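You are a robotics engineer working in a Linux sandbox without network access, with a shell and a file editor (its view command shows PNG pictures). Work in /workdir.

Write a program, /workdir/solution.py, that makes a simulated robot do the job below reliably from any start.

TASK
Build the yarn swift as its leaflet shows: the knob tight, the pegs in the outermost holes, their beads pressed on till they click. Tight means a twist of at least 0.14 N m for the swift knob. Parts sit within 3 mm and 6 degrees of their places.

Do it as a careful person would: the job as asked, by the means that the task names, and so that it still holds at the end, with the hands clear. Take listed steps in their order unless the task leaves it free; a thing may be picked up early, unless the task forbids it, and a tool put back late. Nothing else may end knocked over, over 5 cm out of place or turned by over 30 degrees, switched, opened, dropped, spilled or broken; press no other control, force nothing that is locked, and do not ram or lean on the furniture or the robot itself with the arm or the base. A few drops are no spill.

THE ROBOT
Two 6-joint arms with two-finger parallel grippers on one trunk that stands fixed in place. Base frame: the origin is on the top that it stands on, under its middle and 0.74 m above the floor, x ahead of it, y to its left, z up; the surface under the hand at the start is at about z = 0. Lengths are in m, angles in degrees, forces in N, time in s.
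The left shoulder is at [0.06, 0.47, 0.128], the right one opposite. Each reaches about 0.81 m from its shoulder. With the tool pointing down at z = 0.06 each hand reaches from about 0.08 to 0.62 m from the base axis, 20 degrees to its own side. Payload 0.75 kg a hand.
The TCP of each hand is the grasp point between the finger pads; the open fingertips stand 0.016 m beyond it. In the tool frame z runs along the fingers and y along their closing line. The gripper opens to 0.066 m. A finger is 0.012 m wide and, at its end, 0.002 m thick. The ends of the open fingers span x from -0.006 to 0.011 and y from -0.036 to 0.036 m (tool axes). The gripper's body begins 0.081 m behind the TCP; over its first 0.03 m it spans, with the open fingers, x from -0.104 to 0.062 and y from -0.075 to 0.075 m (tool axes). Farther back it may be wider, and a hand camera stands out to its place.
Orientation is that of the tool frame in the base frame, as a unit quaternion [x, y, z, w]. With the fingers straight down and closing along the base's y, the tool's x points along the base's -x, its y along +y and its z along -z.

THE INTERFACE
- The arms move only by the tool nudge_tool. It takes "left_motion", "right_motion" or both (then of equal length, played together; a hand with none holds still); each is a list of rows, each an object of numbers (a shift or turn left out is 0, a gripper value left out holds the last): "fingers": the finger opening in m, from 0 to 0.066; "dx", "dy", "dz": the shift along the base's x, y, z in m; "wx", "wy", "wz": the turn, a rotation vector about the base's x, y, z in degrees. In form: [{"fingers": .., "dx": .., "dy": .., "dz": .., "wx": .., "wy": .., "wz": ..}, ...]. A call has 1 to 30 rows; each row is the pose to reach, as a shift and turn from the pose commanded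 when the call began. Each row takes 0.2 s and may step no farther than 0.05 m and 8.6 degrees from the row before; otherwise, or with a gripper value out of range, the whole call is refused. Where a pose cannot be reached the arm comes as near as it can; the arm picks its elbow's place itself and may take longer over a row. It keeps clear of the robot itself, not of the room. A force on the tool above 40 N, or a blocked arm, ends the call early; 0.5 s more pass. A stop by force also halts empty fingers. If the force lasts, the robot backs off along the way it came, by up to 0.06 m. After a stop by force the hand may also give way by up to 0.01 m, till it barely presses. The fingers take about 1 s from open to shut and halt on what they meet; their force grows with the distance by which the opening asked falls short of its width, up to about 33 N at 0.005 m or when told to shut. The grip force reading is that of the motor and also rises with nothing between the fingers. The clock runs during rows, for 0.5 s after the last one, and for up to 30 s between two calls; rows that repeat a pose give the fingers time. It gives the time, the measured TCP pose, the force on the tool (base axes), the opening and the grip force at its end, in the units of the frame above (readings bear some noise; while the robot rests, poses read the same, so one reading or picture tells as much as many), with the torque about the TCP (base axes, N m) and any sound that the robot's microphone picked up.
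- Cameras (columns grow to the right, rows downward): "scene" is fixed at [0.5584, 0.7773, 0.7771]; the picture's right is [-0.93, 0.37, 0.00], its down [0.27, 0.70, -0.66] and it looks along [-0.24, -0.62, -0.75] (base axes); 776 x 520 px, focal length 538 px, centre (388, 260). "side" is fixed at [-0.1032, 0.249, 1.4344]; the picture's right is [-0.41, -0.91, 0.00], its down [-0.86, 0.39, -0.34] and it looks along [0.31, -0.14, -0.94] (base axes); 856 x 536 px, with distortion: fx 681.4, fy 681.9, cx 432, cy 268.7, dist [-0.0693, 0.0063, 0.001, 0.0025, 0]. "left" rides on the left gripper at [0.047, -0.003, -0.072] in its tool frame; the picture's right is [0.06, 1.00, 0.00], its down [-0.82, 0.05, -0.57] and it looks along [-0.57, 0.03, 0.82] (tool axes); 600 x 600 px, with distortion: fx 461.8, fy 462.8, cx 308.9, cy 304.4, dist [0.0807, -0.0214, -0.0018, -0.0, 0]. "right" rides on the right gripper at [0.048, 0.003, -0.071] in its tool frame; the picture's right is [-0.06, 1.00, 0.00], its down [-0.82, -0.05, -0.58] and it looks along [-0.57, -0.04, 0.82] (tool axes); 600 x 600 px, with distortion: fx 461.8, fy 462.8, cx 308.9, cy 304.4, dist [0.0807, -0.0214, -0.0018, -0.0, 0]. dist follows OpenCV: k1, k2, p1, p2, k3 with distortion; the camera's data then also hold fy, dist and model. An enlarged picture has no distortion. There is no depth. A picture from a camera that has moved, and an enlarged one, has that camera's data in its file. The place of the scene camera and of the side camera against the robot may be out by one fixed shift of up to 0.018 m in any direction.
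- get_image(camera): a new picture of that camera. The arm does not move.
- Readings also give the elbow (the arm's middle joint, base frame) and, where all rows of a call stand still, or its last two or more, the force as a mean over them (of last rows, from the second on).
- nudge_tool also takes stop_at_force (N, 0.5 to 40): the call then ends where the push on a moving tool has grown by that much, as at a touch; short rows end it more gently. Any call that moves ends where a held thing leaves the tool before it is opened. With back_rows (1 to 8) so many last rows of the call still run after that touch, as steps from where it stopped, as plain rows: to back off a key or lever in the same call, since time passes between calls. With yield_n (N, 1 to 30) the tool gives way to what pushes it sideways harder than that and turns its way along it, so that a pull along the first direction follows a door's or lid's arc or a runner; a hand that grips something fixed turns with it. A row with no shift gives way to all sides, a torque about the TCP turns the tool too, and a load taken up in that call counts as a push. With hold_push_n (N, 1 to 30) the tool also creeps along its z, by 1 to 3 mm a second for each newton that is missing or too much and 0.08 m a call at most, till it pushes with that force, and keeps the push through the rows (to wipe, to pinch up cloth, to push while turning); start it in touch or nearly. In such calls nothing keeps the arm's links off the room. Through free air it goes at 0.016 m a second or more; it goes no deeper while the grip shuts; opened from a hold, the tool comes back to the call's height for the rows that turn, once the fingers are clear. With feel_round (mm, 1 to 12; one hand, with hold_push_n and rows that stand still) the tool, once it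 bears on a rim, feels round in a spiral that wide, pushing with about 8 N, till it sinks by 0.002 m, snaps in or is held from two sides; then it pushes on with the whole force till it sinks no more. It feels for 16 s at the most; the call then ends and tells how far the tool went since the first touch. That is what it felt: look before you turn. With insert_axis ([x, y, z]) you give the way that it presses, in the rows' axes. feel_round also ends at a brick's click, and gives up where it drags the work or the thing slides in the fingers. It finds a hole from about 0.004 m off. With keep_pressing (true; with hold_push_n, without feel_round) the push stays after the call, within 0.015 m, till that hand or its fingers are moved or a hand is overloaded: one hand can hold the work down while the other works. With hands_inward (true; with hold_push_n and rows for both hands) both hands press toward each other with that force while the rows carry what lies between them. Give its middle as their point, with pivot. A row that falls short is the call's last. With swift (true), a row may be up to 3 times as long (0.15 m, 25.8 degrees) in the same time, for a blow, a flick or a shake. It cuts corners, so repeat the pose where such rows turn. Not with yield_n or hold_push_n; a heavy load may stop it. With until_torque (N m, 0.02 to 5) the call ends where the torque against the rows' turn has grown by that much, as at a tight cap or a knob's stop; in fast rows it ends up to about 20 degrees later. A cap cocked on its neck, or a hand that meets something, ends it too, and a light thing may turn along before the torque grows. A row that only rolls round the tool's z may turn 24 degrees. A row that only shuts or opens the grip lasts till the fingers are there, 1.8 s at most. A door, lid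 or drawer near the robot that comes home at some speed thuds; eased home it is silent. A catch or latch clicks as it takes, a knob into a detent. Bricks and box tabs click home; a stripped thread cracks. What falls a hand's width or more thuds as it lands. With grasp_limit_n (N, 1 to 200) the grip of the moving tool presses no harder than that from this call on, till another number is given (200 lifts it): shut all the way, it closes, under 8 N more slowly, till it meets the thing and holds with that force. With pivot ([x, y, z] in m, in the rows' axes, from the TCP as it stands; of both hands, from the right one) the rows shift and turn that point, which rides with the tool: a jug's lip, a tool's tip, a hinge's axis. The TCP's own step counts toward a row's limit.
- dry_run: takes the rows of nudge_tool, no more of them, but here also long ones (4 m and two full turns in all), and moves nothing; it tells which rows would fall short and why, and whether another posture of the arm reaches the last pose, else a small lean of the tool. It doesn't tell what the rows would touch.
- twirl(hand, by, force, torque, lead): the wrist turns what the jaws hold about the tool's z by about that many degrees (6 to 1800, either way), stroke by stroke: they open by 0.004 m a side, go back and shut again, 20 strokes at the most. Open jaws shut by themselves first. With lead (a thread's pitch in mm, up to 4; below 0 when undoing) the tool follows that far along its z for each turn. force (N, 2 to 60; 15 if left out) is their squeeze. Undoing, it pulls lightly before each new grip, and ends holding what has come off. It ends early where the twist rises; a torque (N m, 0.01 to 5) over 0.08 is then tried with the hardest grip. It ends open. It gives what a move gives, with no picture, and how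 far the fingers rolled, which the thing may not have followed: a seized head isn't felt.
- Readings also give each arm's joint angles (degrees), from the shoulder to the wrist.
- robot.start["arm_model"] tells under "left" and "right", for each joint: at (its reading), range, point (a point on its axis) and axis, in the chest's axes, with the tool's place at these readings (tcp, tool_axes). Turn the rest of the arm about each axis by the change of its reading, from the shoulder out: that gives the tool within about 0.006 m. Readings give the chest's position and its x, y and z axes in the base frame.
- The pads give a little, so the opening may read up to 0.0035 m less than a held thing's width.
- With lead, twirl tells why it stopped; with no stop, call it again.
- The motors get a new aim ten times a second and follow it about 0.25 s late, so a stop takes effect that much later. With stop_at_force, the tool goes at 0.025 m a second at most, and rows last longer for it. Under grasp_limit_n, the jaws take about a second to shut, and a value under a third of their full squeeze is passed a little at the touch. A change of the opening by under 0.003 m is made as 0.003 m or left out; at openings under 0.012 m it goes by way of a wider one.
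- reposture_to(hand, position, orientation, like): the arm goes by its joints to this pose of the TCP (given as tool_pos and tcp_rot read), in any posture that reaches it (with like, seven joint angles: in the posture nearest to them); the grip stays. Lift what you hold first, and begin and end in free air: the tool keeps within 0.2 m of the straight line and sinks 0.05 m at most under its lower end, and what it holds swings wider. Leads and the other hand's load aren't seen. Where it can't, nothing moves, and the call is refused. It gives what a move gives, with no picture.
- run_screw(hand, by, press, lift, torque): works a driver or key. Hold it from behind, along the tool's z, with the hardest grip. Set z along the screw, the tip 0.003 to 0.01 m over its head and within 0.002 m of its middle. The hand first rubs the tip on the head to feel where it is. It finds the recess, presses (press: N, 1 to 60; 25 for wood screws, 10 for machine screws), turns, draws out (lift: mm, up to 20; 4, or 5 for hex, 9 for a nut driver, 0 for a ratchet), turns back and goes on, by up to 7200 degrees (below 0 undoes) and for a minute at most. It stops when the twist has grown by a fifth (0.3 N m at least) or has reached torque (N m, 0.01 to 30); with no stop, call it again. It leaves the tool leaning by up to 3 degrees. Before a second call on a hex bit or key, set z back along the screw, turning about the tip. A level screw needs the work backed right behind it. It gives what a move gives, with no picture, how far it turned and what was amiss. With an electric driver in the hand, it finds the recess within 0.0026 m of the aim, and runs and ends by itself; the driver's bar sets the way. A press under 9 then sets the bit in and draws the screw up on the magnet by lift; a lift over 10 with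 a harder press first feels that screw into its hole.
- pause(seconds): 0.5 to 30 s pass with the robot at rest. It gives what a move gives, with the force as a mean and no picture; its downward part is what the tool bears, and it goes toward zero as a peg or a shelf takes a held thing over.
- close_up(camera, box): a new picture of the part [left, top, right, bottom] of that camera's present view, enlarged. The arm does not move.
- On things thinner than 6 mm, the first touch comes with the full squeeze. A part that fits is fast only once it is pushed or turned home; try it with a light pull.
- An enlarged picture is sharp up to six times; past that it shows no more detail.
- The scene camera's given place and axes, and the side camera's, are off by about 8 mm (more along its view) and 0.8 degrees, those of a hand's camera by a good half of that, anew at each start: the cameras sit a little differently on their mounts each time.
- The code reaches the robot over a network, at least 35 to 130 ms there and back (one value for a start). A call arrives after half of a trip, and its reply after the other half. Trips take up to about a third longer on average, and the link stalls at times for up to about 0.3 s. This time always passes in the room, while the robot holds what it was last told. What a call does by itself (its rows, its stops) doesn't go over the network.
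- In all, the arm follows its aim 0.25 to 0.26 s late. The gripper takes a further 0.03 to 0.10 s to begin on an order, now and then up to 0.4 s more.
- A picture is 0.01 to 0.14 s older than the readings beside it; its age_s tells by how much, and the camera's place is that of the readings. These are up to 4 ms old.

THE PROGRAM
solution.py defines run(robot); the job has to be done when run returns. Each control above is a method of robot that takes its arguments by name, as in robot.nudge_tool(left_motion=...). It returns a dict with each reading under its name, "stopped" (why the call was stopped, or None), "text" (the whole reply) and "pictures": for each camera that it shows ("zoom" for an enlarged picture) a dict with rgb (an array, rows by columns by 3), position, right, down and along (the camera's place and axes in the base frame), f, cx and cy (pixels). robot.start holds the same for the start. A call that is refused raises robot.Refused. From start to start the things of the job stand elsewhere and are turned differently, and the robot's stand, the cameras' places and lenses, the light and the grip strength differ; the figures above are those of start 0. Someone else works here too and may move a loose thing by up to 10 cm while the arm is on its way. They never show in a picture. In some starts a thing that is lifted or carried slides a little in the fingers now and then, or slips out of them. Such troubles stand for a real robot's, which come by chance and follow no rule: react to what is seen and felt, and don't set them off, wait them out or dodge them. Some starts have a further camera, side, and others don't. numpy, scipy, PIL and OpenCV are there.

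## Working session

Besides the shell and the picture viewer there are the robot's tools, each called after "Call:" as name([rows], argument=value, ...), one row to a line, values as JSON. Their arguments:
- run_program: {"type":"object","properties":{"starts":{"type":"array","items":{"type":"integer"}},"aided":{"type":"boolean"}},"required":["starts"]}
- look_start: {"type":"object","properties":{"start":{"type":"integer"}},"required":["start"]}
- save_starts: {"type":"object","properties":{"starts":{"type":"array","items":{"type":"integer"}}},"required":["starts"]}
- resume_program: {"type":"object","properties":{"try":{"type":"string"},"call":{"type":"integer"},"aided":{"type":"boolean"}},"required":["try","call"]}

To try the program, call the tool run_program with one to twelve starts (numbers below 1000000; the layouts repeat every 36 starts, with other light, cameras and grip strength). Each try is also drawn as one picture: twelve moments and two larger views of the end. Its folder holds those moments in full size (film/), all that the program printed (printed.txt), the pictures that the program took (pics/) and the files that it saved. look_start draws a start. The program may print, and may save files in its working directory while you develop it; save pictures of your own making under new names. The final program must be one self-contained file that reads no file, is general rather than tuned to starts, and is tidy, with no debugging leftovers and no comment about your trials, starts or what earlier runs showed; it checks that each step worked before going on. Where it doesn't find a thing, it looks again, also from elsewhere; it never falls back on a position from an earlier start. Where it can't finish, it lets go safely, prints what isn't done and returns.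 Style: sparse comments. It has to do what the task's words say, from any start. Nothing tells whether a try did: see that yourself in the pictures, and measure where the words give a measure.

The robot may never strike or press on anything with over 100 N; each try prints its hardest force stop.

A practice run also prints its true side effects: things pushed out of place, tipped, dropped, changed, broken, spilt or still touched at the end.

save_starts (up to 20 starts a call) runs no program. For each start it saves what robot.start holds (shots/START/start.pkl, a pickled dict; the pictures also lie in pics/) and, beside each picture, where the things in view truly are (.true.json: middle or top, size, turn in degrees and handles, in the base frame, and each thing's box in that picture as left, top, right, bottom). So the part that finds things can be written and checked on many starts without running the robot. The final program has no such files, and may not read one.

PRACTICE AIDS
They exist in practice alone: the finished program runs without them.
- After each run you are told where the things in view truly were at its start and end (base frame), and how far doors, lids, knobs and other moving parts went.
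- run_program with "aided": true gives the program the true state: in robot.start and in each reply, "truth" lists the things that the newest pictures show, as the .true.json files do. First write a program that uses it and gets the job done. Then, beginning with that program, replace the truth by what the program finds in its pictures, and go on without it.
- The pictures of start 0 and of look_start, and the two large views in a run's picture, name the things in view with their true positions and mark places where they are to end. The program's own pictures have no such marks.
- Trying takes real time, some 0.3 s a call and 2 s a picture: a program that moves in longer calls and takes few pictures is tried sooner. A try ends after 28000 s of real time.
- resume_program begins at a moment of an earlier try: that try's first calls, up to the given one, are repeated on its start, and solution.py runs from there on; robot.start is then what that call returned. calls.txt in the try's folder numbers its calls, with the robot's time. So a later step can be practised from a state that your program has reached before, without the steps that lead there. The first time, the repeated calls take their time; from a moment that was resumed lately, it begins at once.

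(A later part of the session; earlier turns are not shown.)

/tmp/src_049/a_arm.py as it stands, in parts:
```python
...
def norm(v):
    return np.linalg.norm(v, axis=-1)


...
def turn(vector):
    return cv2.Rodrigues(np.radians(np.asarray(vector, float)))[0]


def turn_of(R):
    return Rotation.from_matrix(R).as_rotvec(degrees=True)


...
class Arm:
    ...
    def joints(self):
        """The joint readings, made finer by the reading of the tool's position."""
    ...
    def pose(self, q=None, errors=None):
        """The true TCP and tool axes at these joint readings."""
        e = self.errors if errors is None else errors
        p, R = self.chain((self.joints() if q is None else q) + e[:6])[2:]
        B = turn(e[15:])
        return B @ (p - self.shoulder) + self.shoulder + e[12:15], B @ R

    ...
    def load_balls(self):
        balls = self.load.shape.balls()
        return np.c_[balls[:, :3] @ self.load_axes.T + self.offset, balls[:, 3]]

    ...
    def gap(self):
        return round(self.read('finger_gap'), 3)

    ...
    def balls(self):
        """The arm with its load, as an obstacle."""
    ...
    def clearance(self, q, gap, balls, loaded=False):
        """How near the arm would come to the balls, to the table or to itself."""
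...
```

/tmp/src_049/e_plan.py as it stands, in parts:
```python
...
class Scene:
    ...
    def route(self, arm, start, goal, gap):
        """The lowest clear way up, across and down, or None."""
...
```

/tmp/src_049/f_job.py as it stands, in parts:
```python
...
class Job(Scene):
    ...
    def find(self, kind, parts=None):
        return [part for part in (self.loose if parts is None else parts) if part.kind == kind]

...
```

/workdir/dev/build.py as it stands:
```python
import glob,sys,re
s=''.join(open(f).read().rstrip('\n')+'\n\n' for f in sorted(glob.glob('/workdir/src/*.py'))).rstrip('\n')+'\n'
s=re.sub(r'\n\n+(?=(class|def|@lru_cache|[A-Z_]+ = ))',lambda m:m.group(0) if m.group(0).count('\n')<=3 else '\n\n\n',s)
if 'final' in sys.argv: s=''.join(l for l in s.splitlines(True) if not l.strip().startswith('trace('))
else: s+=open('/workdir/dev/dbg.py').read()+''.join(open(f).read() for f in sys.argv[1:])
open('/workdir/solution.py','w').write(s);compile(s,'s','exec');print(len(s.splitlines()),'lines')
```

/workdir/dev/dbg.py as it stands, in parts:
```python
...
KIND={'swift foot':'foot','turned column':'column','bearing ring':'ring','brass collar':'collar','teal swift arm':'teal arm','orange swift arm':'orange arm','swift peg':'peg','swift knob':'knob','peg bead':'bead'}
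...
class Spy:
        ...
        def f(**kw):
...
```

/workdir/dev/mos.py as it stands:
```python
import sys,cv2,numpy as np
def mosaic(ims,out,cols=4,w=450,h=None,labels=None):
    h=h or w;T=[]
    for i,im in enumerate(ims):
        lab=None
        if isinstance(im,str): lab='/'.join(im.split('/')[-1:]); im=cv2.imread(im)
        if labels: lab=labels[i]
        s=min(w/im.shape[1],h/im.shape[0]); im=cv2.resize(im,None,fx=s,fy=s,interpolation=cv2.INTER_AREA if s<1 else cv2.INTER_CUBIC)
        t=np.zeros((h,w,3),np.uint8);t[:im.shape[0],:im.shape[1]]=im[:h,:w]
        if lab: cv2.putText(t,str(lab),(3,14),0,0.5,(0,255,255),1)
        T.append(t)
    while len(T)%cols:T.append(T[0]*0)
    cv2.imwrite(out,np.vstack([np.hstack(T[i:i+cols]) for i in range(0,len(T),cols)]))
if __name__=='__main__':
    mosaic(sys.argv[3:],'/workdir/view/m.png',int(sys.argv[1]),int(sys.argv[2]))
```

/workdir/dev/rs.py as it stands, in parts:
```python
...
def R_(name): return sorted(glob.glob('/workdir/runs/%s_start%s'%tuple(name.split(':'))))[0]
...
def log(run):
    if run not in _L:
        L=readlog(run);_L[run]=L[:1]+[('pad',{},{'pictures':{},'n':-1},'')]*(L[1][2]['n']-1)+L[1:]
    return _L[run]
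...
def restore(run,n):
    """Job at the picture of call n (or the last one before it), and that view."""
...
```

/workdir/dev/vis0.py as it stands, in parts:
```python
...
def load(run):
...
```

View /workdir/view/m.png

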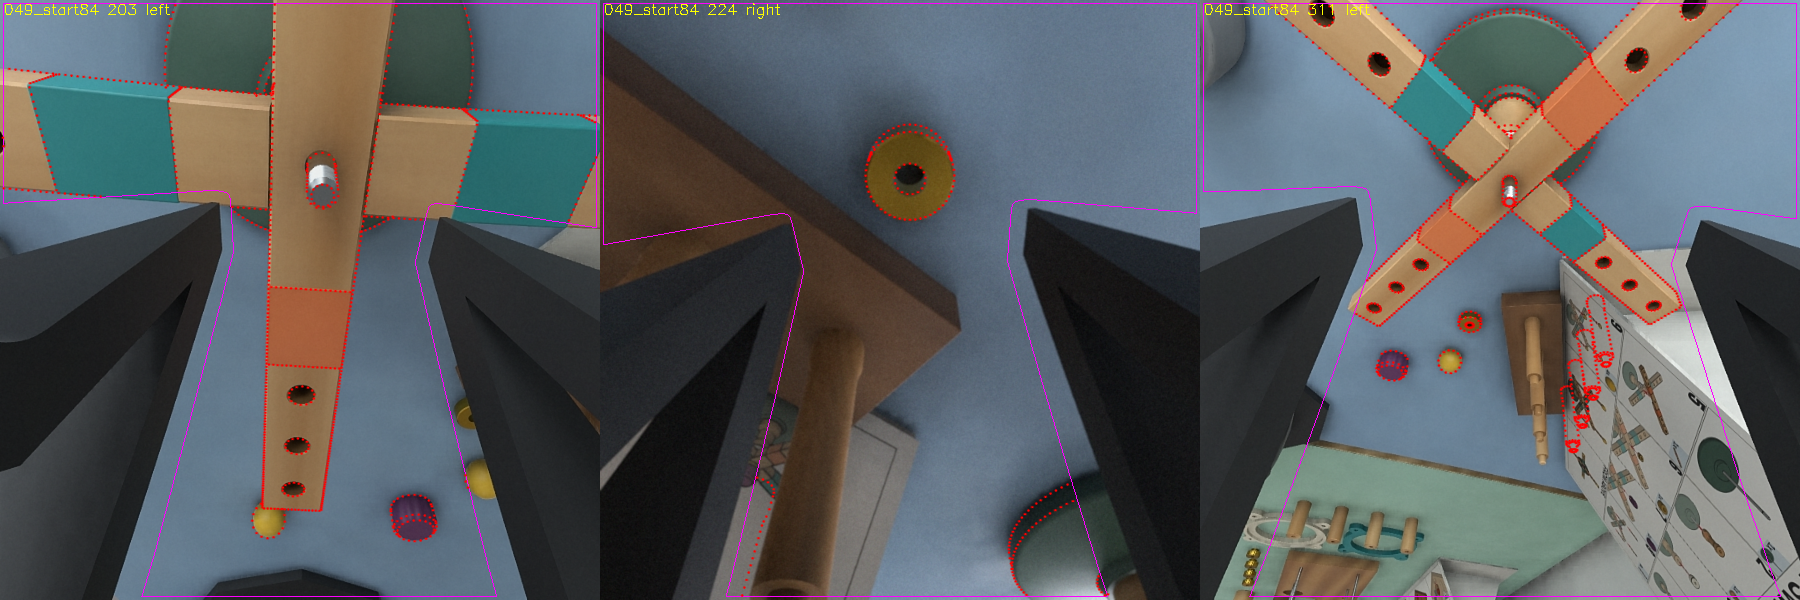

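```bash
cd /workdir/dev; cat > t13.py <<'E'
from rs import *
import sys
for run in sorted(glob.glob('/workdir/runs/04[2-69]_*')):
    if not os.path.exists(run+'/log.pkl'):continue
    L=pickle.load(open(run+'/log.pkl','rb'));last={};ev=[]
    for l in L:
        d=l[2]
        for t in d.get('truth') or []:
            n=t['name']
            if n in('swift peg','peg bead') or n in KIND or 'brick' in n:continue
            c=np.array(t['centre']);k=(n,)
            if n in last and min(norm(c-x[0]) for x in last[n])>.004:
                x=min(last[n],key=lambda x:norm(c-x[0]))
                if n=='peg holder': ev.append('%s %s->%s %s'%(n,x[1],d.get('n'),((c-x[0])*1000).round()[:2]));last[n]=[]
            last.setdefault(n,[]).append((c,d.get('n',0)));last[n]=last[n][-1:] if n=='peg holder' else last[n]
    if ev:print(run[-11:],ev)
E
python3 t13.py; grep "peg" ../runs/049_start84/trace.txt | grep "confirm\|found" | cut -c1-110
```

```text
042_start38 ['peg holder 336->337 [-41. -11.]', 'peg holder 442->443 [-13.   0.]']
045_start48 ['peg holder 155->167 [-6. -5.]']
049_start84 ['peg holder 161->172 [-50. -52.]', 'peg holder 206->207 [4. 4.]', 'peg holder 231->232 [ 4. -1.]', 'peg holder 249->250 [ 4. -1.]', 'peg holder 472->473 [0. 4.]']
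47 88s confirm peg [372.7,-97.7,9.0] err[-0.3,5.3,-0.5] tilt0/0.0 score=0.64 both=[0.2,0.2]
49 91s confirm peg [421.0,-240.4,9.0] err[1.0,4.6,-0.5] tilt0/0.0 score=0.66 both=[0.3,0.1]
51 92s confirm peg [405.0,-192.9,9.0] err[1.0,5.1,-0.5] tilt0/0.0 score=0.60 both=[0.2,0.3]
53 94s confirm peg [388.8,-145.3,9.0] err[-0.2,4.7,-0.5] tilt0/0.0 score=0.63 both=[0.2,0.2]
418 633s confirm peg [362.1,-107.3,9.0] err[32.1,47.7,-0.5] tilt0/0.0 score=0.27 both=[0.3,0.2]
420 637s found peg [404.3,-281.8,9.0] err[1.3,4.2,-0.5] tilt0/0.0 scores=[99.8]
422 642s confirm peg [404.1,-281.3,9.0] err[1.1,4.7,-0.5] tilt0/0.0 score=0.59 both=[-0.1,0.0]
466 699s confirm peg [381.6,-138.9,9.0] err[51.6,16.1,-0.5] tilt0/0.0 score=0.22 both=[0.1,0.0]
468 703s found peg [354.8,-193.4,9.0] err[0.8,4.6,-0.5] tilt0/0.0 scores=[45.0]
470 708s confirm peg [354.9,-194.2,9.0] err[0.9,3.8,-0.5] tilt0/0.0 score=0.63 both=[0.1,0.1]
510 765s confirm peg [393.7,-186.6,9.0] err[16.7,53.4,-0.5] tilt0/0.0 score=0.23 both=[0.1,0.1]
512 769s found peg [378.2,-234.9,9.0] err[1.2,5.1,-0.5] tilt0/0.0 scores=[48.7]
514 773s confirm peg [378.7,-235.2,9.0] err[1.7,4.8,-0.5] tilt0/0.0 score=0.63 both=[0.1,0.1]
558 832s confirm peg [410.7,-243.3,9.0] err[81.7,-90.3,-0.5] tilt0/0.0 score=0.18 both=[0.1,0.0]
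560 835s found peg [660.3,-327.7,8.0] err[293.1,-151.9,-46.0] tilt0/90.0 scores=[34.7]
562 841s found peg [357.4,94.8,8.0] err[148.5,-44.7,-123.0] tilt0/90.0 scores=[27.0]
565 853s found peg [329.1,-148.2,9.0] err[0.1,4.8,-0.5] tilt0/0.0 scores=[52.6]
567 864s confirm peg [329.1,-148.4,9.0] err[0.1,4.6,-0.5] tilt0/0.0 score=0.60 both=[0.1,0.1]
```

```bash
cd /workdir/dev; cat > t14.py <<'E'
from rs import *
for run,ns in (('049:84',(161,172,207,330)),('042:38',(335,337,443)),('049:71',(20,))):
    L=log(R_(run))
    for n in ns:
        T=[t for l in L[:n+1] for t in l[2].get('truth') or [] if t['name']=='peg holder']
        print(run,n,{k:v for k,v in T[-1].items() if k!='box'})
for run,a,b in(('049:84',158,174),('042:38',330,340)):
  for l in log(R_(run))[a:b]:
    d=l[2]
    if 'left_tool_pos' in d:print(d['n'],d['clock'],d['stack'][3:7],np.round(d['left_tool_pos'],2),np.round(d['right_tool_pos'],2))
E
python3 t14.py | cut -c1-260; grep -n "calibrate\|self.fixed\|\.fixed" ../src/*.py | cut -c1-150
```

```text
049:84 161 {'name': 'peg holder', 'centre': [0.397, -0.174, 0.01], 'size': [0.2, 0.06, 0.02], 'yaw': -72.0, 'tilt': 0, 'foot_top_z': [0.0, 0.02]}
049:84 172 {'name': 'peg holder', 'centre': [0.347, -0.226, 0.01], 'size': [0.2, 0.06, 0.02], 'yaw': -59.0, 'tilt': 0, 'foot_top_z': [0.0, 0.02]}
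049:84 207 {'name': 'peg holder', 'centre': [0.351, -0.222, 0.01], 'size': [0.2, 0.06, 0.02], 'yaw': -59.0, 'tilt': 0, 'foot_top_z': [0.0, 0.02]}
049:84 330 {'name': 'peg holder', 'centre': [0.366, -0.221, 0.01], 'size': [0.2, 0.06, 0.02], 'yaw': -61.0, 'tilt': 0, 'foot_top_z': [0.0, 0.02]}
042:38 335 {'name': 'peg holder', 'centre': [0.353, -0.177, 0.01], 'size': [0.2, 0.06, 0.02], 'yaw': -65.0, 'tilt': 0, 'foot_top_z': [0.0, 0.02]}
042:38 337 {'name': 'peg holder', 'centre': [0.312, -0.188, 0.01], 'size': [0.2, 0.06, 0.02], 'yaw': -44.0, 'tilt': 0, 'foot_top_z': [0.0, 0.02]}
042:38 443 {'name': 'peg holder', 'centre': [0.298, -0.189, 0.01], 'size': [0.2, 0.06, 0.02], 'yaw': -41.0, 'tilt': 0, 'foot_top_z': [0.0, 0.02]}
049:71 20 {'name': 'peg holder', 'centre': [0.415, -0.131, 0.01], 'size': [0.2, 0.06, 0.02], 'yaw': -93.0, 'tilt': 0, 'foot_top_z': [0.0, 0.02]}
158 236.1 ['push', 'relax', 'leave', 'stack'] [0.26 0.43 0.3 ] [0.23 0.03 0.09]
159 237.1 ['release', 'leave', 'stack', 'attempt'] [0.26 0.43 0.3 ] [0.23 0.03 0.09]
160 238.7 ['follow', 'move', 'rise', 'release'] [0.26 0.43 0.3 ] [0.23 0.02 0.16]
162 243.1 ['follow', 'drive', 'park', 'travel'] [0.26 0.43 0.3 ] [ 0.25 -0.44  0.3 ]
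163 246.1 ['follow', 'drive', 'travel', 'grab'] [0.5  0.27 0.06] [ 0.25 -0.44  0.3 ]
165 247.7 ['follow', 'move', 'grab', 'pick'] [0.5  0.27 0.02] [ 0.25 -0.44  0.3 ]
166 248.7 ['push', 'nudge', 'settle', 'grab'] [0.5  0.27 0.02] [ 0.25 -0.44  0.3 ]
167 249.7 ['push', 'nudge', 'settle', 'grab'] [0.5  0.27 0.02] [ 0.25 -0.44  0.3 ]
168 250.7 ['push', 'nudge', 'settle', 'grab'] [0.5  0.27 0.02] [ 0.25 -0.44  0.3 ]
169 251.9 ['grab', 'pick', 'stack', 'attempt'] [0.5  0.27 0.02] [ 0.25 -0.44  0.3 ]
171 253.2 ['follow', 'move', 'rise', 'stack'] [0.5  0.27 0.04] [ 0.25 -0.44  0.3 ]
172 257.7 ['follow', 'drive', 'travel', 'stack'] [0.22 0.02 0.16] [ 0.25 -0.44  0.3 ]
331 506.3 ['travel', 'look_at', 'steady', 'set_pegs'] [0.26 0.44 0.3 ] [ 0.26 -0.44  0.3 ]
332 509.3 ['follow', 'drive', 'travel', 'look_at'] [0.21 0.09 0.25] [ 0.26 -0.44  0.3 ]
334 511.4 ['follow', 'drive', 'travel', 'swing'] [0.2  0.07 0.14] [ 0.26 -0.44  0.3 ]
336 513.1 ['follow', 'move', 'swing', 'steady'] [0.2  0.07 0.1 ] [ 0.26 -0.44  0.3 ]
337 515.2 ['follow', 'swing', 'steady', 'set_pegs'] [0.23 0.08 0.1 ] [ 0.26 -0.44  0.3 ]
338 516.3 ['steady', 'set_pegs', 'attempt', 'work'] [0.24 0.08 0.1 ] [ 0.26 -0.44  0.3 ]
339 517.3 ['push', 'press', 'steady', 'set_pegs'] [0.24 0.08 0.1 ] [ 0.26 -0.44  0.3 ]
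../src/c_view.py:222:def calibrate_roughly(arms, sightings):
../src/c_view.py:246:def calibrate(arms, views, parts, reaches):
../src/e_plan.py:34:        self.table, self.fixed, self.helper = None, self.POLE, None
../src/e_plan.py:43:        return np.vstack([self.fixed, *balls, *([self.other(arm).balls()] if arm else [])])
../src/f_job.py:66:        self.foot = calibrate_roughly(self.arms, [(view, foot) for view, foot in sightings if foot])
../src/f_job.py:67:        calibrate(self.arms, views, [self.foot], (5, 3, 2))
../src/f_job.py:70:        calibrate(self.arms, views, self.swift + self.loose, (4, 3, 2, 2))
../src/f_job.py:71:        self.fixed = np.vstack([self.POLE, self.table.balls(self.swift + self.loose)])
```

```bash
cd /workdir/dev; cat > t14.py <<'E'
from rs import *
L=log(R_('042:38'))
for n in (335,336,337,338):
    print(n,[(t['name'][-4:],t['centre'],t['yaw']) for t in L[n][2].get('truth') or [] if t['name'] in('swift peg','swift foot','teal swift arm')])
L=log(R_('045:48'))
for n in (155,167):
    print(n,L[n][2]['stack'][:6],[(t['name'][-4:],t['centre'],t['yaw']) for t in L[n][2].get('truth') or [] if t['name'] in('peg holder',)])
E
python3 t14.py | cut -c1-330; awk '$1>=150 && $1<=170' ../runs/045_start48/trace.txt | cut -c1-130 | head
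```

```text
335 [('foot', [0.236, 0.021, 0.059], 100.0), (' arm', [0.236, 0.022, 0.089], 127.0), (' peg', [0.319, -0.115, 0.054], -70.0), (' peg', [0.254, -0.437, 0.303], -160.0), (' peg', [0.364, -0.2, 0.054], -65.0), (' peg', [0.385, -0.245, 0.054], -65.0)]
336 [('foot', [0.236, 0.021, 0.059], 100.0), (' arm', [0.236, 0.022, 0.089], 127.0), (' peg', [0.319, -0.115, 0.054], -70.0), (' peg', [0.254, -0.437, 0.303], -160.0), (' peg', [0.364, -0.2, 0.054], -65.0), (' peg', [0.385, -0.245, 0.054], -65.0)]
337 [('foot', [0.236, 0.021, 0.059], 100.0), (' arm', [0.236, 0.021, 0.089], 97.0), (' peg', [0.252, -0.145, 0.055], -54.0), (' peg', [0.254, -0.437, 0.303], -160.0), (' peg', [0.329, -0.205, 0.054], -44.0), (' peg', [0.365, -0.24, 0.054], -44.0)]
338 [('foot', [0.236, 0.021, 0.059], 100.0), (' arm', [0.236, 0.021, 0.089], 90.0), (' peg', [0.253, -0.145, 0.056], -57.0), (' peg', [0.254, -0.438, 0.303], -160.0), (' peg', [0.329, -0.205, 0.054], -44.0), (' peg', [0.365, -0.24, 0.054], -44.0)]
155 ['call', 'look', 'leave', 'stack', 'attempt', 'work'] [('lder', [0.397, -0.174, 0.01], -72.0)]
167 ['call', 'play', 'run', 'follow', 'drive', 'travel'] [('lder', [0.391, -0.179, 0.01], -71.0)]
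150 221s lower ring [228.4,20.6,139.2] r g38.5 F[2.9,8.9,11.4] miss=[0.9,0.0,0.3]
151 221s load ring [230.1,22.0,72.5] err[-1.9,2.0,-0.0] tilt0/0.1 r g38.5 F[2.9,8.9,11.4] off[2.1,-0.9,16.7] met=0.82 moved=[0.3,0
151 221s track foot [229.7,22.1,0.0] err[-2.3,2.1,0.0] tilt0/0.0 met=0.79 drift=0
151 221s down ring [230.1,22.0,72.5] miss=[0.4,-0.0,0.5]
155 225s track foot [229.4,22.2,0.0] err[-2.6,2.2,0.0] tilt0/0.0 met=0.72 drift=0
155 225s seated ring [229.8,22.2,72.6] err[-2.2,2.2,0.1] tilt0/0.0 met=0.86 d=[0.4,-0.0,0.6]
158 232s confirm teal arm [494.5,279.1,0.0] err[-3.5,5.1,0.0] tilt0/0.0 score=0.81 both=[0.8]
163 238s over teal arm [494.5,279.1,0.0] l g50.3 F[-1.6,-0.1,-2.9] cost0.4 pitch0 miss=[-0.3,0.4,-1.2]
165 239s load teal arm [494.9,280.3,0.4] err[-4.1,5.4,0.4] tilt0/0.5 l g27.6 F[-2.1,1.3,0.3] off[1.9,-0.6,16.6] met=0.93 moved=[0.
168 245s load teal arm [229.6,23.3,134.0] err[-2.3,3.2,-0.0] tilt1/1.1 l g27.6 F[1.4,-1.0,1.3] off[2.0,0.8,16.2] met=0.93 moved=[0
```

```bash
cd /workdir/dev; cat > t15.py <<'E'
from rs import *
run=R_('049:84');L=log(run)
J,v=restore(run,170);arm=[a for a in J.arms if a.name=='left'][0];J2,_=restore(run,173);a2=J2.arms[1]
print([ (l[2]['n'],l[0],l[2]['stack'][3:6]) for l in L[169:176]])
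arm.load=[p for p in J.loose if p.kind=='teal arm'][0];arm.offset,arm.load_axes=a2.offset,a2.load_axes
for n in 171,172,173:
    d=L[n][2]
    print(n,[(t['name'][:4],t['centre'],t['yaw'],t['tilt']) for t in d.get('truth') or [] if t['name'] in('teal swift arm','swift peg')])
J.link.readings=L[171][2];start=arm.joints();J.link.readings=L[172][2];goal=arm.joints();J.link.readings=L[171][2]
print(start.round(),goal.round())
legs=J.route(arm,start,goal,arm.gap());pegs=np.vstack([p.balls() for p in J.find('peg')])
for leg in legs:
    print('leg')
    for q in leg[::3]:
        p,R=arm.pose(q);B=arm.load_balls();B=B[:,:3]@R.T+p
        print(q.round(),p.round(3),B[0].round(3),B[-1].round(3),'%.3f'%arm.clearance(q,arm.gap(),pegs,True))
print(len(L[172][1]['left_motion']),[round(r['dz'],3) for r in L[172][1]['left_motion']])
E
python3 t15.py | cut -c1-300
```

```text
[(169, 'nudge_tool', ['grab', 'pick', 'stack']), (170, 'get_image', ['pick', 'stack', 'attempt']), (171, 'nudge_tool', ['follow', 'move', 'rise']), (172, 'nudge_tool', ['follow', 'drive', 'travel']), (173, 'get_image', ['insert', 'stack', 'attempt']), (174, 'nudge_tool', ['follow', 'move', 'aim']), 
171 [('teal', [0.497, 0.274, 0.024], -19.0, 1), ('swif', [0.373, -0.103, 0.054], -72.0, 0), ('swif', [0.389, -0.15, 0.054], -72.0, 0), ('swif', [0.404, -0.198, 0.054], -72.0, 0), ('swif', [0.42, -0.245, 0.054], -72.0, 0)]
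172 [('teal', [0.226, 0.022, 0.144], -20.0, 1), ('swif', [0.308, -0.162, 0.054], -45.0, 0), ('swif', [0.334, -0.204, 0.054], -60.0, 0), ('swif', [0.36, -0.247, 0.054], -43.0, 0), ('swif', [0.385, -0.3, 0.054], -44.0, 15)]
173 [('teal', [0.226, 0.022, 0.144], -20.0, 1), ('swif', [0.308, -0.162, 0.054], -45.0, 0), ('swif', [0.334, -0.204, 0.054], -60.0, 0), ('swif', [0.36, -0.248, 0.054], -43.0, 0), ('swif', [0.385, -0.3, 0.054], -44.0, 15)]
[-24.  31.  83.  -2.  66.  -3.] [-69.  25.  69.  -2.  86. -47.]
leg
[-24.  31.  83.  -2.  66.  -3.] [0.495 0.28  0.032] [0.644 0.235 0.023] [0.343 0.325 0.025] 0.102
[-24.  28.  80.  -2.  72.  -3.] [0.495 0.28  0.067] [0.644 0.235 0.058] [0.343 0.325 0.06 ] 0.136
[-24.  27.  76.  -2.  77.  -3.] [0.495 0.28  0.102] [0.644 0.235 0.093] [0.343 0.325 0.094] 0.153
[-24.  25.  71.  -2.  83.  -3.] [0.495 0.28  0.136] [0.644 0.235 0.127] [0.343 0.325 0.129] 0.161
[-24.  25.  66.  -2.  89.  -3.] [0.495 0.28  0.171] [0.644 0.235 0.162] [0.343 0.325 0.163] 0.164
leg
[-24.  25.  63.  -2.  92.  -3.] [0.495 0.28  0.182] [0.644 0.235 0.173] [0.343 0.325 0.175] 0.164
[-31.  25.  63.  -2.  92. -10.] [0.467 0.226 0.182] [0.617 0.181 0.174] [0.316 0.272 0.175] 0.158
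[-38.  25.  63.  -2.  92. -17.] [0.433 0.177 0.182] [0.582 0.131 0.174] [0.282 0.223 0.175] 0.146
[-45.  25.  63.  -2.  92. -24.] [0.393 0.132 0.182] [0.542 0.086 0.174] [0.242 0.179 0.175] 0.127
[-52.  25.  63.  -2.  92. -31.] [0.348 0.093 0.182] [0.497 0.046 0.173] [0.197 0.14  0.175] 0.103
[-60.  25.  63.  -2.  91. -38.] [0.298 0.059 0.182] [0.447 0.012 0.173] [0.147 0.107 0.175] 0.085
[-67.  25.  63.  -2.  91. -45.] [0.244 0.032 0.182] [ 0.393 -0.016  0.173] [0.094 0.081 0.175] 0.078
leg
[-69.  25.  63.  -2.  91. -47.] [0.226 0.025 0.182] [ 0.374 -0.023  0.173] [0.075 0.074 0.175] 0.078
[-69.  25.  69.  -2.  86. -47.] [0.226 0.025 0.153] [ 0.374 -0.023  0.144] [0.075 0.074 0.146] 0.067
19 [0.031, 0.066, 0.101, 0.135, 0.145, 0.145, 0.143, 0.142, 0.142, 0.142, 0.142, 0.142, 0.142, 0.142, 0.142, 0.142, 0.142, 0.12, 0.112]
```

```bash
cd /workdir/dev; ls ../runs/049_start84/film | tr '\n' ' '; python3 - <<'E'
import cv2,glob,sys
from mos import mosaic
fs=sorted(glob.glob('/workdir/runs/049_start84/film/*.png'))
mosaic([cv2.imread(f) for f in (fs[1],fs[2],fs[3],fs[4])],'/workdir/view/m.png',2,776,520,[f[-14:] for f in (fs[1],fs[2],fs[3],fs[4])])
E
```

```text
00_0s.png 01_43s.png 02_91s.png 03_148s.png 04_210s.png 05_291s.png 06_404s.png 07_560s.png 08_732s.png 09_910s.png 10_1063s.png 11_1190s.png 
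```

View /workdir/view/m.png

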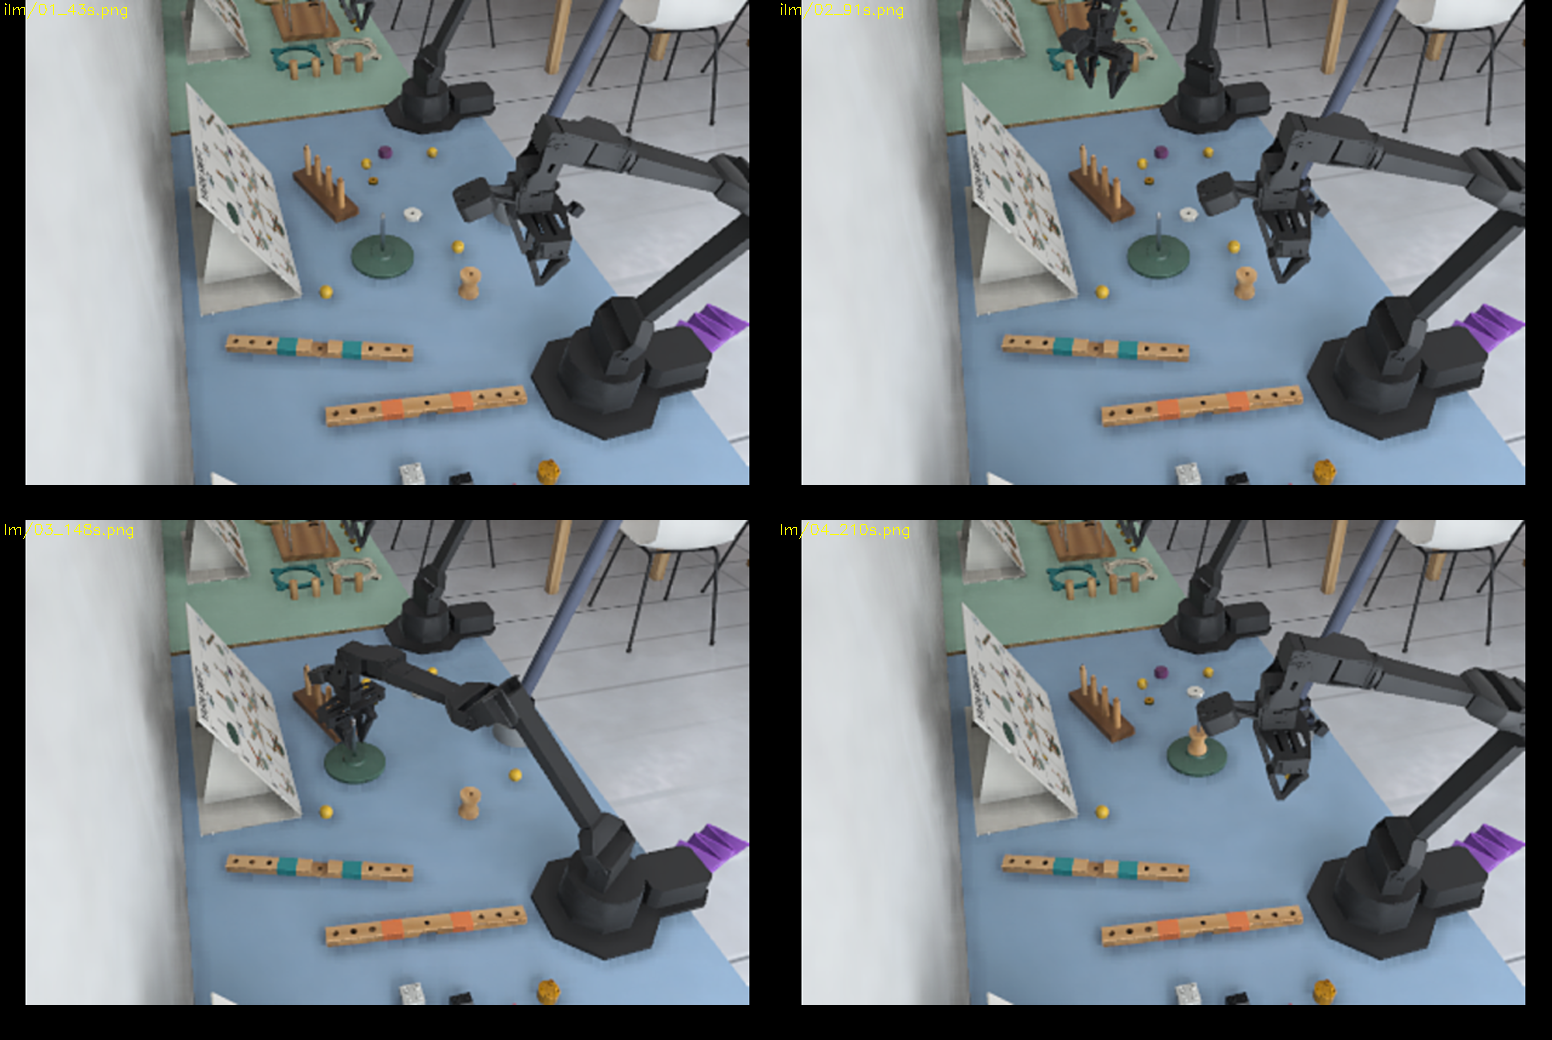

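```bash
cd /workdir/dev; python3 - <<'E'
import cv2,glob,sys
from mos import mosaic
fs=sorted(glob.glob('/workdir/runs/049_start84/film/*.png'));gs=sorted(glob.glob('/workdir/runs/045_start48/film/*.png'))
S=(fs[5],fs[11],gs[0],gs[11])
mosaic([cv2.imread(f) for f in S],'/workdir/view/m.png',2,600,400,[f[-30:] for f in S])
E
cat > t16.py <<'E'
from rs import *
for r in '049:84','045:48':
    L=log(R_(r));seen={}
    for l in L:
        for t in l[2].get('truth') or []:
            if t['name'] not in KIND and 'brick' not in t['name']:
                k=(t['name'],tuple(np.round(t['centre'],2)),t['yaw'])
                seen.setdefault(k,l[2].get('n',0))
    print(r,[(k[0],[float(x) for x in k[1]],k[2],n) for k,n in seen.items() if 'leaf' in k[0] or 'stand' in k[0] or 'sheet' in k[0]],{k[0] for k in seen})
    J,v=restore(R_(r),100);F=J.fixed;F=F[(F[:,2]>.03)&(F[:,0]>.3)]
    for y in np.unique(F[:,1].round(3))[::2]:
        G=F[abs(F[:,1]-y)<.001];print('%.2f:%.2f-%.2f'%(y,G[:,0].min(),G[:,0].max()),end=' ')
    print()
E
python3 t16.py | cut -c1-900
```

```text
049:84 [('yarn swift leaflet', [0.6, -0.08, 0.13], -90.0, 18), ('yarn swift leaflet', [0.52, -0.21, 0.13], -63.0, 419), ('yarn swift leaflet', [0.52, -0.23, 0.13], -61.0, 511)] {'yarn swift leaflet', 'peg holder'}
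-0.66:0.79-0.80 -0.62:0.78-0.80 -0.58:0.78-0.80 -0.54:0.77-0.80 -0.50:0.77-0.80 -0.46:0.77-0.80 -0.42:0.77-0.80 -0.38:0.77-0.80 -0.34:0.77-0.80 -0.30:0.77-0.80 -0.26:0.55-0.71 -0.22:0.55-0.71 -0.18:0.55-0.71 -0.14:0.55-0.71 -0.10:0.55-0.71 -0.06:0.55-0.71 -0.02:0.55-0.71 0.02:0.55-0.71 0.06:0.55-0.71 0.10:0.55-0.71 0.14:0.77-0.80 0.18:0.77-0.80 0.22:0.77-0.80 0.26:0.77-0.80 0.30:0.77-0.80 0.34:0.77-0.80 0.38:0.77-0.80 0.42:0.77-0.80 0.46:0.77-0.80 0.50:0.78-0.80 0.54:0.79-0.80 0.64:0.44-0.60 0.68:0.44-0.60 
045:48 [('yarn swift leaflet', [0.6, -0.08, 0.13], -90.0, 18), ('yarn swift leaflet', [0.53, -0.2, 0.13], -71.0, 429)] {'yarn swift leaflet', 'peg holder'}
-0.64:0.79-0.80 -0.60:0.77-0.80 -0.56:0.77-0.80 -0.52:0.78-0.80 -0.48:0.78-0.80 -0.44:0.78-0.80 -0.40:0.78-0.80 -0.36:0.77-0.80 -0.32:0.77-0.80 -0.28:0.55-0.71 -0.24:0.55-0.71 -0.20:0.55-0.71 -0.16:0.55-0.71 -0.12:0.55-0.71 -0.08:0.55-0.71 -0.04:0.55-0.71 0.00:0.55-0.71 0.04:0.54-0.70 0.08:0.54-0.70 0.12:0.54-0.70 0.16:0.77-0.80 0.20:0.77-0.80 0.24:0.77-0.80 0.28:0.77-0.80 0.32:0.77-0.80 0.36:0.77-0.80 0.40:0.77-0.80 0.44:0.76-0.80 0.48:0.76-0.80 0.52:0.76-0.80 0.56:0.77-0.80 0.60:0.78-0.80 0.64:0.43-0.59 0.68:0.43-0.59 
```

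View /workdir/view/m.png

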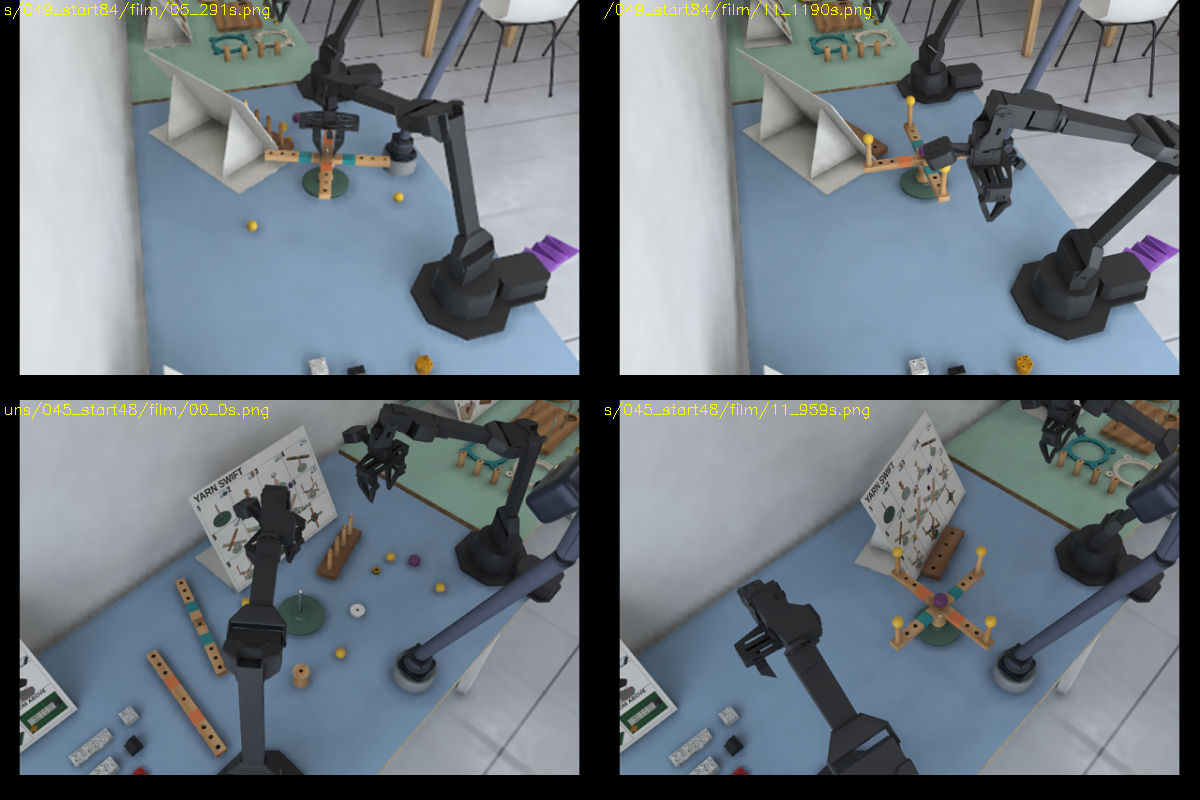

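```bash
cd /workdir/dev; cat > t16.py <<'E'
from rs import *
first=True
for run in sorted(glob.glob('/workdir/runs/04[1-69]_*')):
    if not os.path.exists(run+'/log.pkl'):continue
    L=pickle.load(open(run+'/log.pkl','rb'));last={};ev=[]
    for l in L:
        d=l[2]
        for t in d.get('truth') or []:
            n=t['name']
            if n in KIND or n=='peg holder':continue
            if first and 'leaflet' in n:print(t);first=False
            c=np.array(t['centre'])
            if 'leaflet' in n:
                if n in last and norm(c-last[n][0])>.003: ev.append('%s %s->%s %s'%(n[:9],last[n][1],d.get('n'),((c-last[n][0])*1000).round()[:2]))
                last[n]=(c,d.get('n',0))
    if ev:print(run[-11:],ev)
E
python3 t16.py | cut -c1-400; python3 rs.py s600 raw 049:84 18 170 173
```

```text
{'name': 'yarn swift leaflet', 'centre': [0.581, 0.015, 0.133], 'size': [0.42, 0.193, 0.265], 'yaw': -87.0, 'tilt': 0, 'foot_top_z': [0.0, 0.265]}
041_start26 ['yarn swif 170->171 [3. 0.]']
042_start32 ['yarn swif 44->209 [-30. -91.]', 'yarn swif 210->685 [9. 1.]']
042_start38 ['yarn swif 143->504 [-20. -84.]']
044_start48 ['yarn swif 42->324 [ -66. -116.]']
044_start51 ['yarn swif 61->457 [ 3. -2.]']
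045_start48 ['yarn swif 42->429 [ -66. -127.]']
046_start68 ['yarn swif 44->304 [ -38. -110.]']
049_start84 ['yarn swif 42->419 [ -81. -135.]', 'yarn swif 468->511 [  0. -17.]']
```

View /workdir/view/m.png

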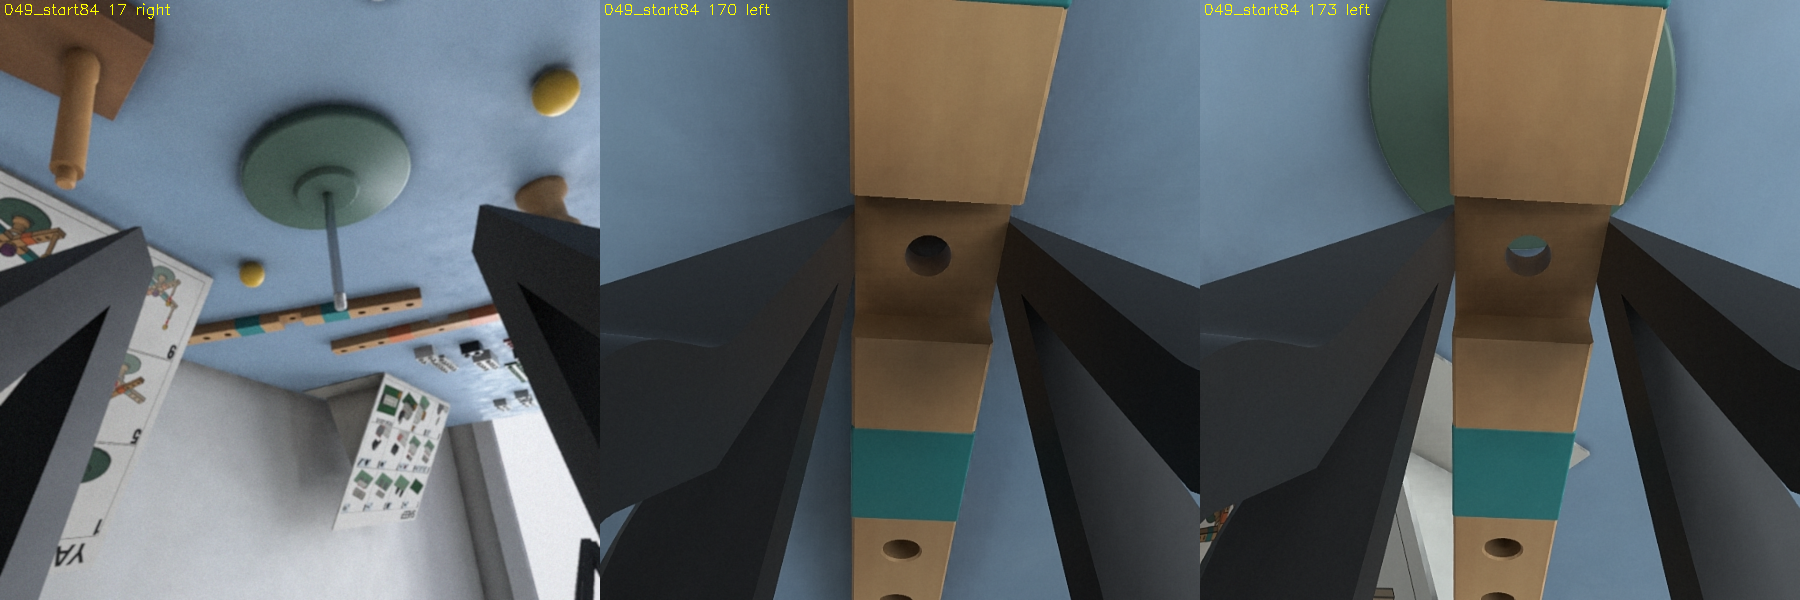

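```bash
cd /workdir; cat > dev/x_leaf.py <<'E'
def _run(robot):
    L=pickle.load(open('/workdir/runs/049_start84/log.pkl','rb'));rows=L[172][1]['left_motion']
    K=('dx','dy','dz','wx','wy','wz');last=np.zeros(6)
    robot.get_image(camera='scene')
    for k,row in enumerate(rows):
        v=np.array([row[n] for n in K]);d=np.r_[v[:3]-last[:3],turn_of(turn(v[3:])@turn(last[3:]).T)];last=v
        r=robot.nudge_tool(left_motion=[dict(zip(K,d.tolist()))])
        T={t['name']:t for t in r['truth']};b=T['teal swift arm'];f=T.get('yarn swift leaflet')
        print(k,np.round(r['left_tool_pos'],3),b['centre'],b['yaw'],b['tilt'],f and (f['centre'],f['yaw']))
        if k in(6,8,10):robot.get_image(camera='scene')
E
python3 dev/build.py dev/x_leaf.py; grep -n "^17[0-3]\b\| 17[0-3] " runs/049_start84/calls.txt | cut -c1-100 | head -5
```

```text
2491 lines
170:170 252.0 s get_image
171:171 253.2 s nudge_tool
172:172 257.7 s nudge_tool
173:173 257.8 s get_image
```

Call:
resume_program(try="049_start84", call=171, aided=true)

```text
start 84: the program ran to its end; ended at 269 s after 23 calls; force stops 0; side effects: swift arm low is still touched; picture: runs/050_start84/film.png
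truly, at the start (base frame, m): swift foot middle [0.325, 0.065, 0.059], turned -101.0 degrees; turned column middle [0.19, 0.205, 0.025], turned -30.0 degrees; bearing ring middle [0.224, -0.051, 0.005], turned 171.0 degrees; brass collar middle [0.276, -0.197, 0.005], turned 73.0 degrees; teal swift arm middle [0.498, 0.274, 0.008], turned -19.0 degrees; orange swift arm middle [0.354, 0.44, 0.008], turned -8.0 degrees; swift peg middle [0.373, -0.103, 0.054], turned -72.0 degrees; swift peg middle [0.389, -0.15, 0.054], turned -72.0 degrees; swift peg middle [0.404, -0.198, 0.054], turned -72.0 degrees; swift peg middle [0.42, -0.245, 0.054], turned -72.0 degrees; swift knob middle [0.217, -0.3, 0.01], turned 36.0 degrees; peg bead middle [0.168, 0.083, 0.012], turned 119.0 degrees; peg bead middle [0.46, 0.142, 0.012], turned -174.0 degrees; peg bead middle [0.276, -0.262, 0.012], turned 86.0 degrees; peg bead middle [0.105, -0.267, 0.012], turned 25.0 degrees; peg holder middle [0.397, -0.174, 0.01], turned -72.0 degrees
truly, at the end (base frame, m): swift foot middle [0.229, 0.023, 0.059], turned -54.0 degrees; turned column middle [0.229, 0.024, 0.047], turned -40.0 degrees; bearing ring middle [0.229, 0.023, 0.077], turned 157.0 degrees; brass collar middle [0.276, -0.197, 0.005], turned 73.0 degrees; teal swift arm middle [0.226, 0.023, 0.143], turned -20.0 degrees; orange swift arm middle [0.354, 0.44, 0.008], turned -8.0 degrees; swift peg middle [0.373, -0.103, 0.054], turned -72.0 degrees; swift peg middle [0.389, -0.15, 0.054], turned -72.0 degrees; swift peg middle [0.404, -0.198, 0.054], turned -72.0 degrees; swift peg middle [0.42, -0.245, 0.054], turned -72.0 degrees; swift knob middle [0.217, -0.3, 0.01], turned 36.0 degrees; peg bead middle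 [0.063, 0.139, 0.012], turned 134.0 degrees; peg bead middle [0.46, 0.142, 0.012], turned -174.0 degrees; peg bead middle [0.276, -0.262, 0.012], turned 86.0 degrees; peg bead middle [0.105, -0.267, 0.012], turned 25.0 degrees; peg holder middle [0.397, -0.174, 0.01], turned -72.0 degrees
0 [0.497 0.271 0.067] [0.496, 0.274, 0.056] -19.0 1 None
1 [0.497 0.271 0.098] [0.496, 0.274, 0.087] -19.0 1 None
2 [0.498 0.271 0.132] [0.497, 0.274, 0.12] -19.0 1 None
3 [0.498 0.271 0.167] [0.498, 0.274, 0.155] -19.0 1 None
4 [0.499 0.272 0.179] [0.498, 0.274, 0.168] -19.0 1 None
5 [0.482 0.238 0.18 ] [0.482, 0.241, 0.169] -20.0 1 ([0.6, -0.078, 0.133], -90.0)
6 [0.465 0.209 0.182] [0.465, 0.212, 0.17] -20.0 1 ([0.6, -0.078, 0.133], -90.0)
7 [0.447 0.185 0.182] [0.447, 0.189, 0.17] -19.0 1 ([0.595, -0.089, 0.133], -89.0)
8 [0.424 0.158 0.18 ] [0.425, 0.162, 0.168] -19.0 1 ([0.584, -0.116, 0.133], -86.0)
9 [0.401 0.132 0.18 ] [0.402, 0.136, 0.168] -20.0 1 ([0.572, -0.14, 0.133], -83.0)
10 [0.377 0.109 0.183] [0.378, 0.114, 0.171] -20.0 2 None
11 [0.35  0.086 0.183] [0.351, 0.091, 0.171] -20.0 1 None
12 [0.322 0.066 0.181] [0.324, 0.071, 0.169] -20.0 1 None
13 [0.293 0.049 0.18 ] [0.296, 0.054, 0.168] -20.0 1 None
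14 [0.262 0.032 0.181] [0.265, 0.038, 0.168] -21.0 1 None
15 [0.229 0.02  0.181] [0.232, 0.025, 0.169] -20.0 2 None
16 [0.223 0.017 0.181] [0.227, 0.023, 0.169] -20.0 1 None
17 [0.223 0.018 0.164] [0.226, 0.023, 0.152] -20.0 1 None
18 [0.223 0.018 0.156] [0.226, 0.023, 0.143] -20.0 1 None
cpu 0 s, 23 calls, 0 mounted []
```

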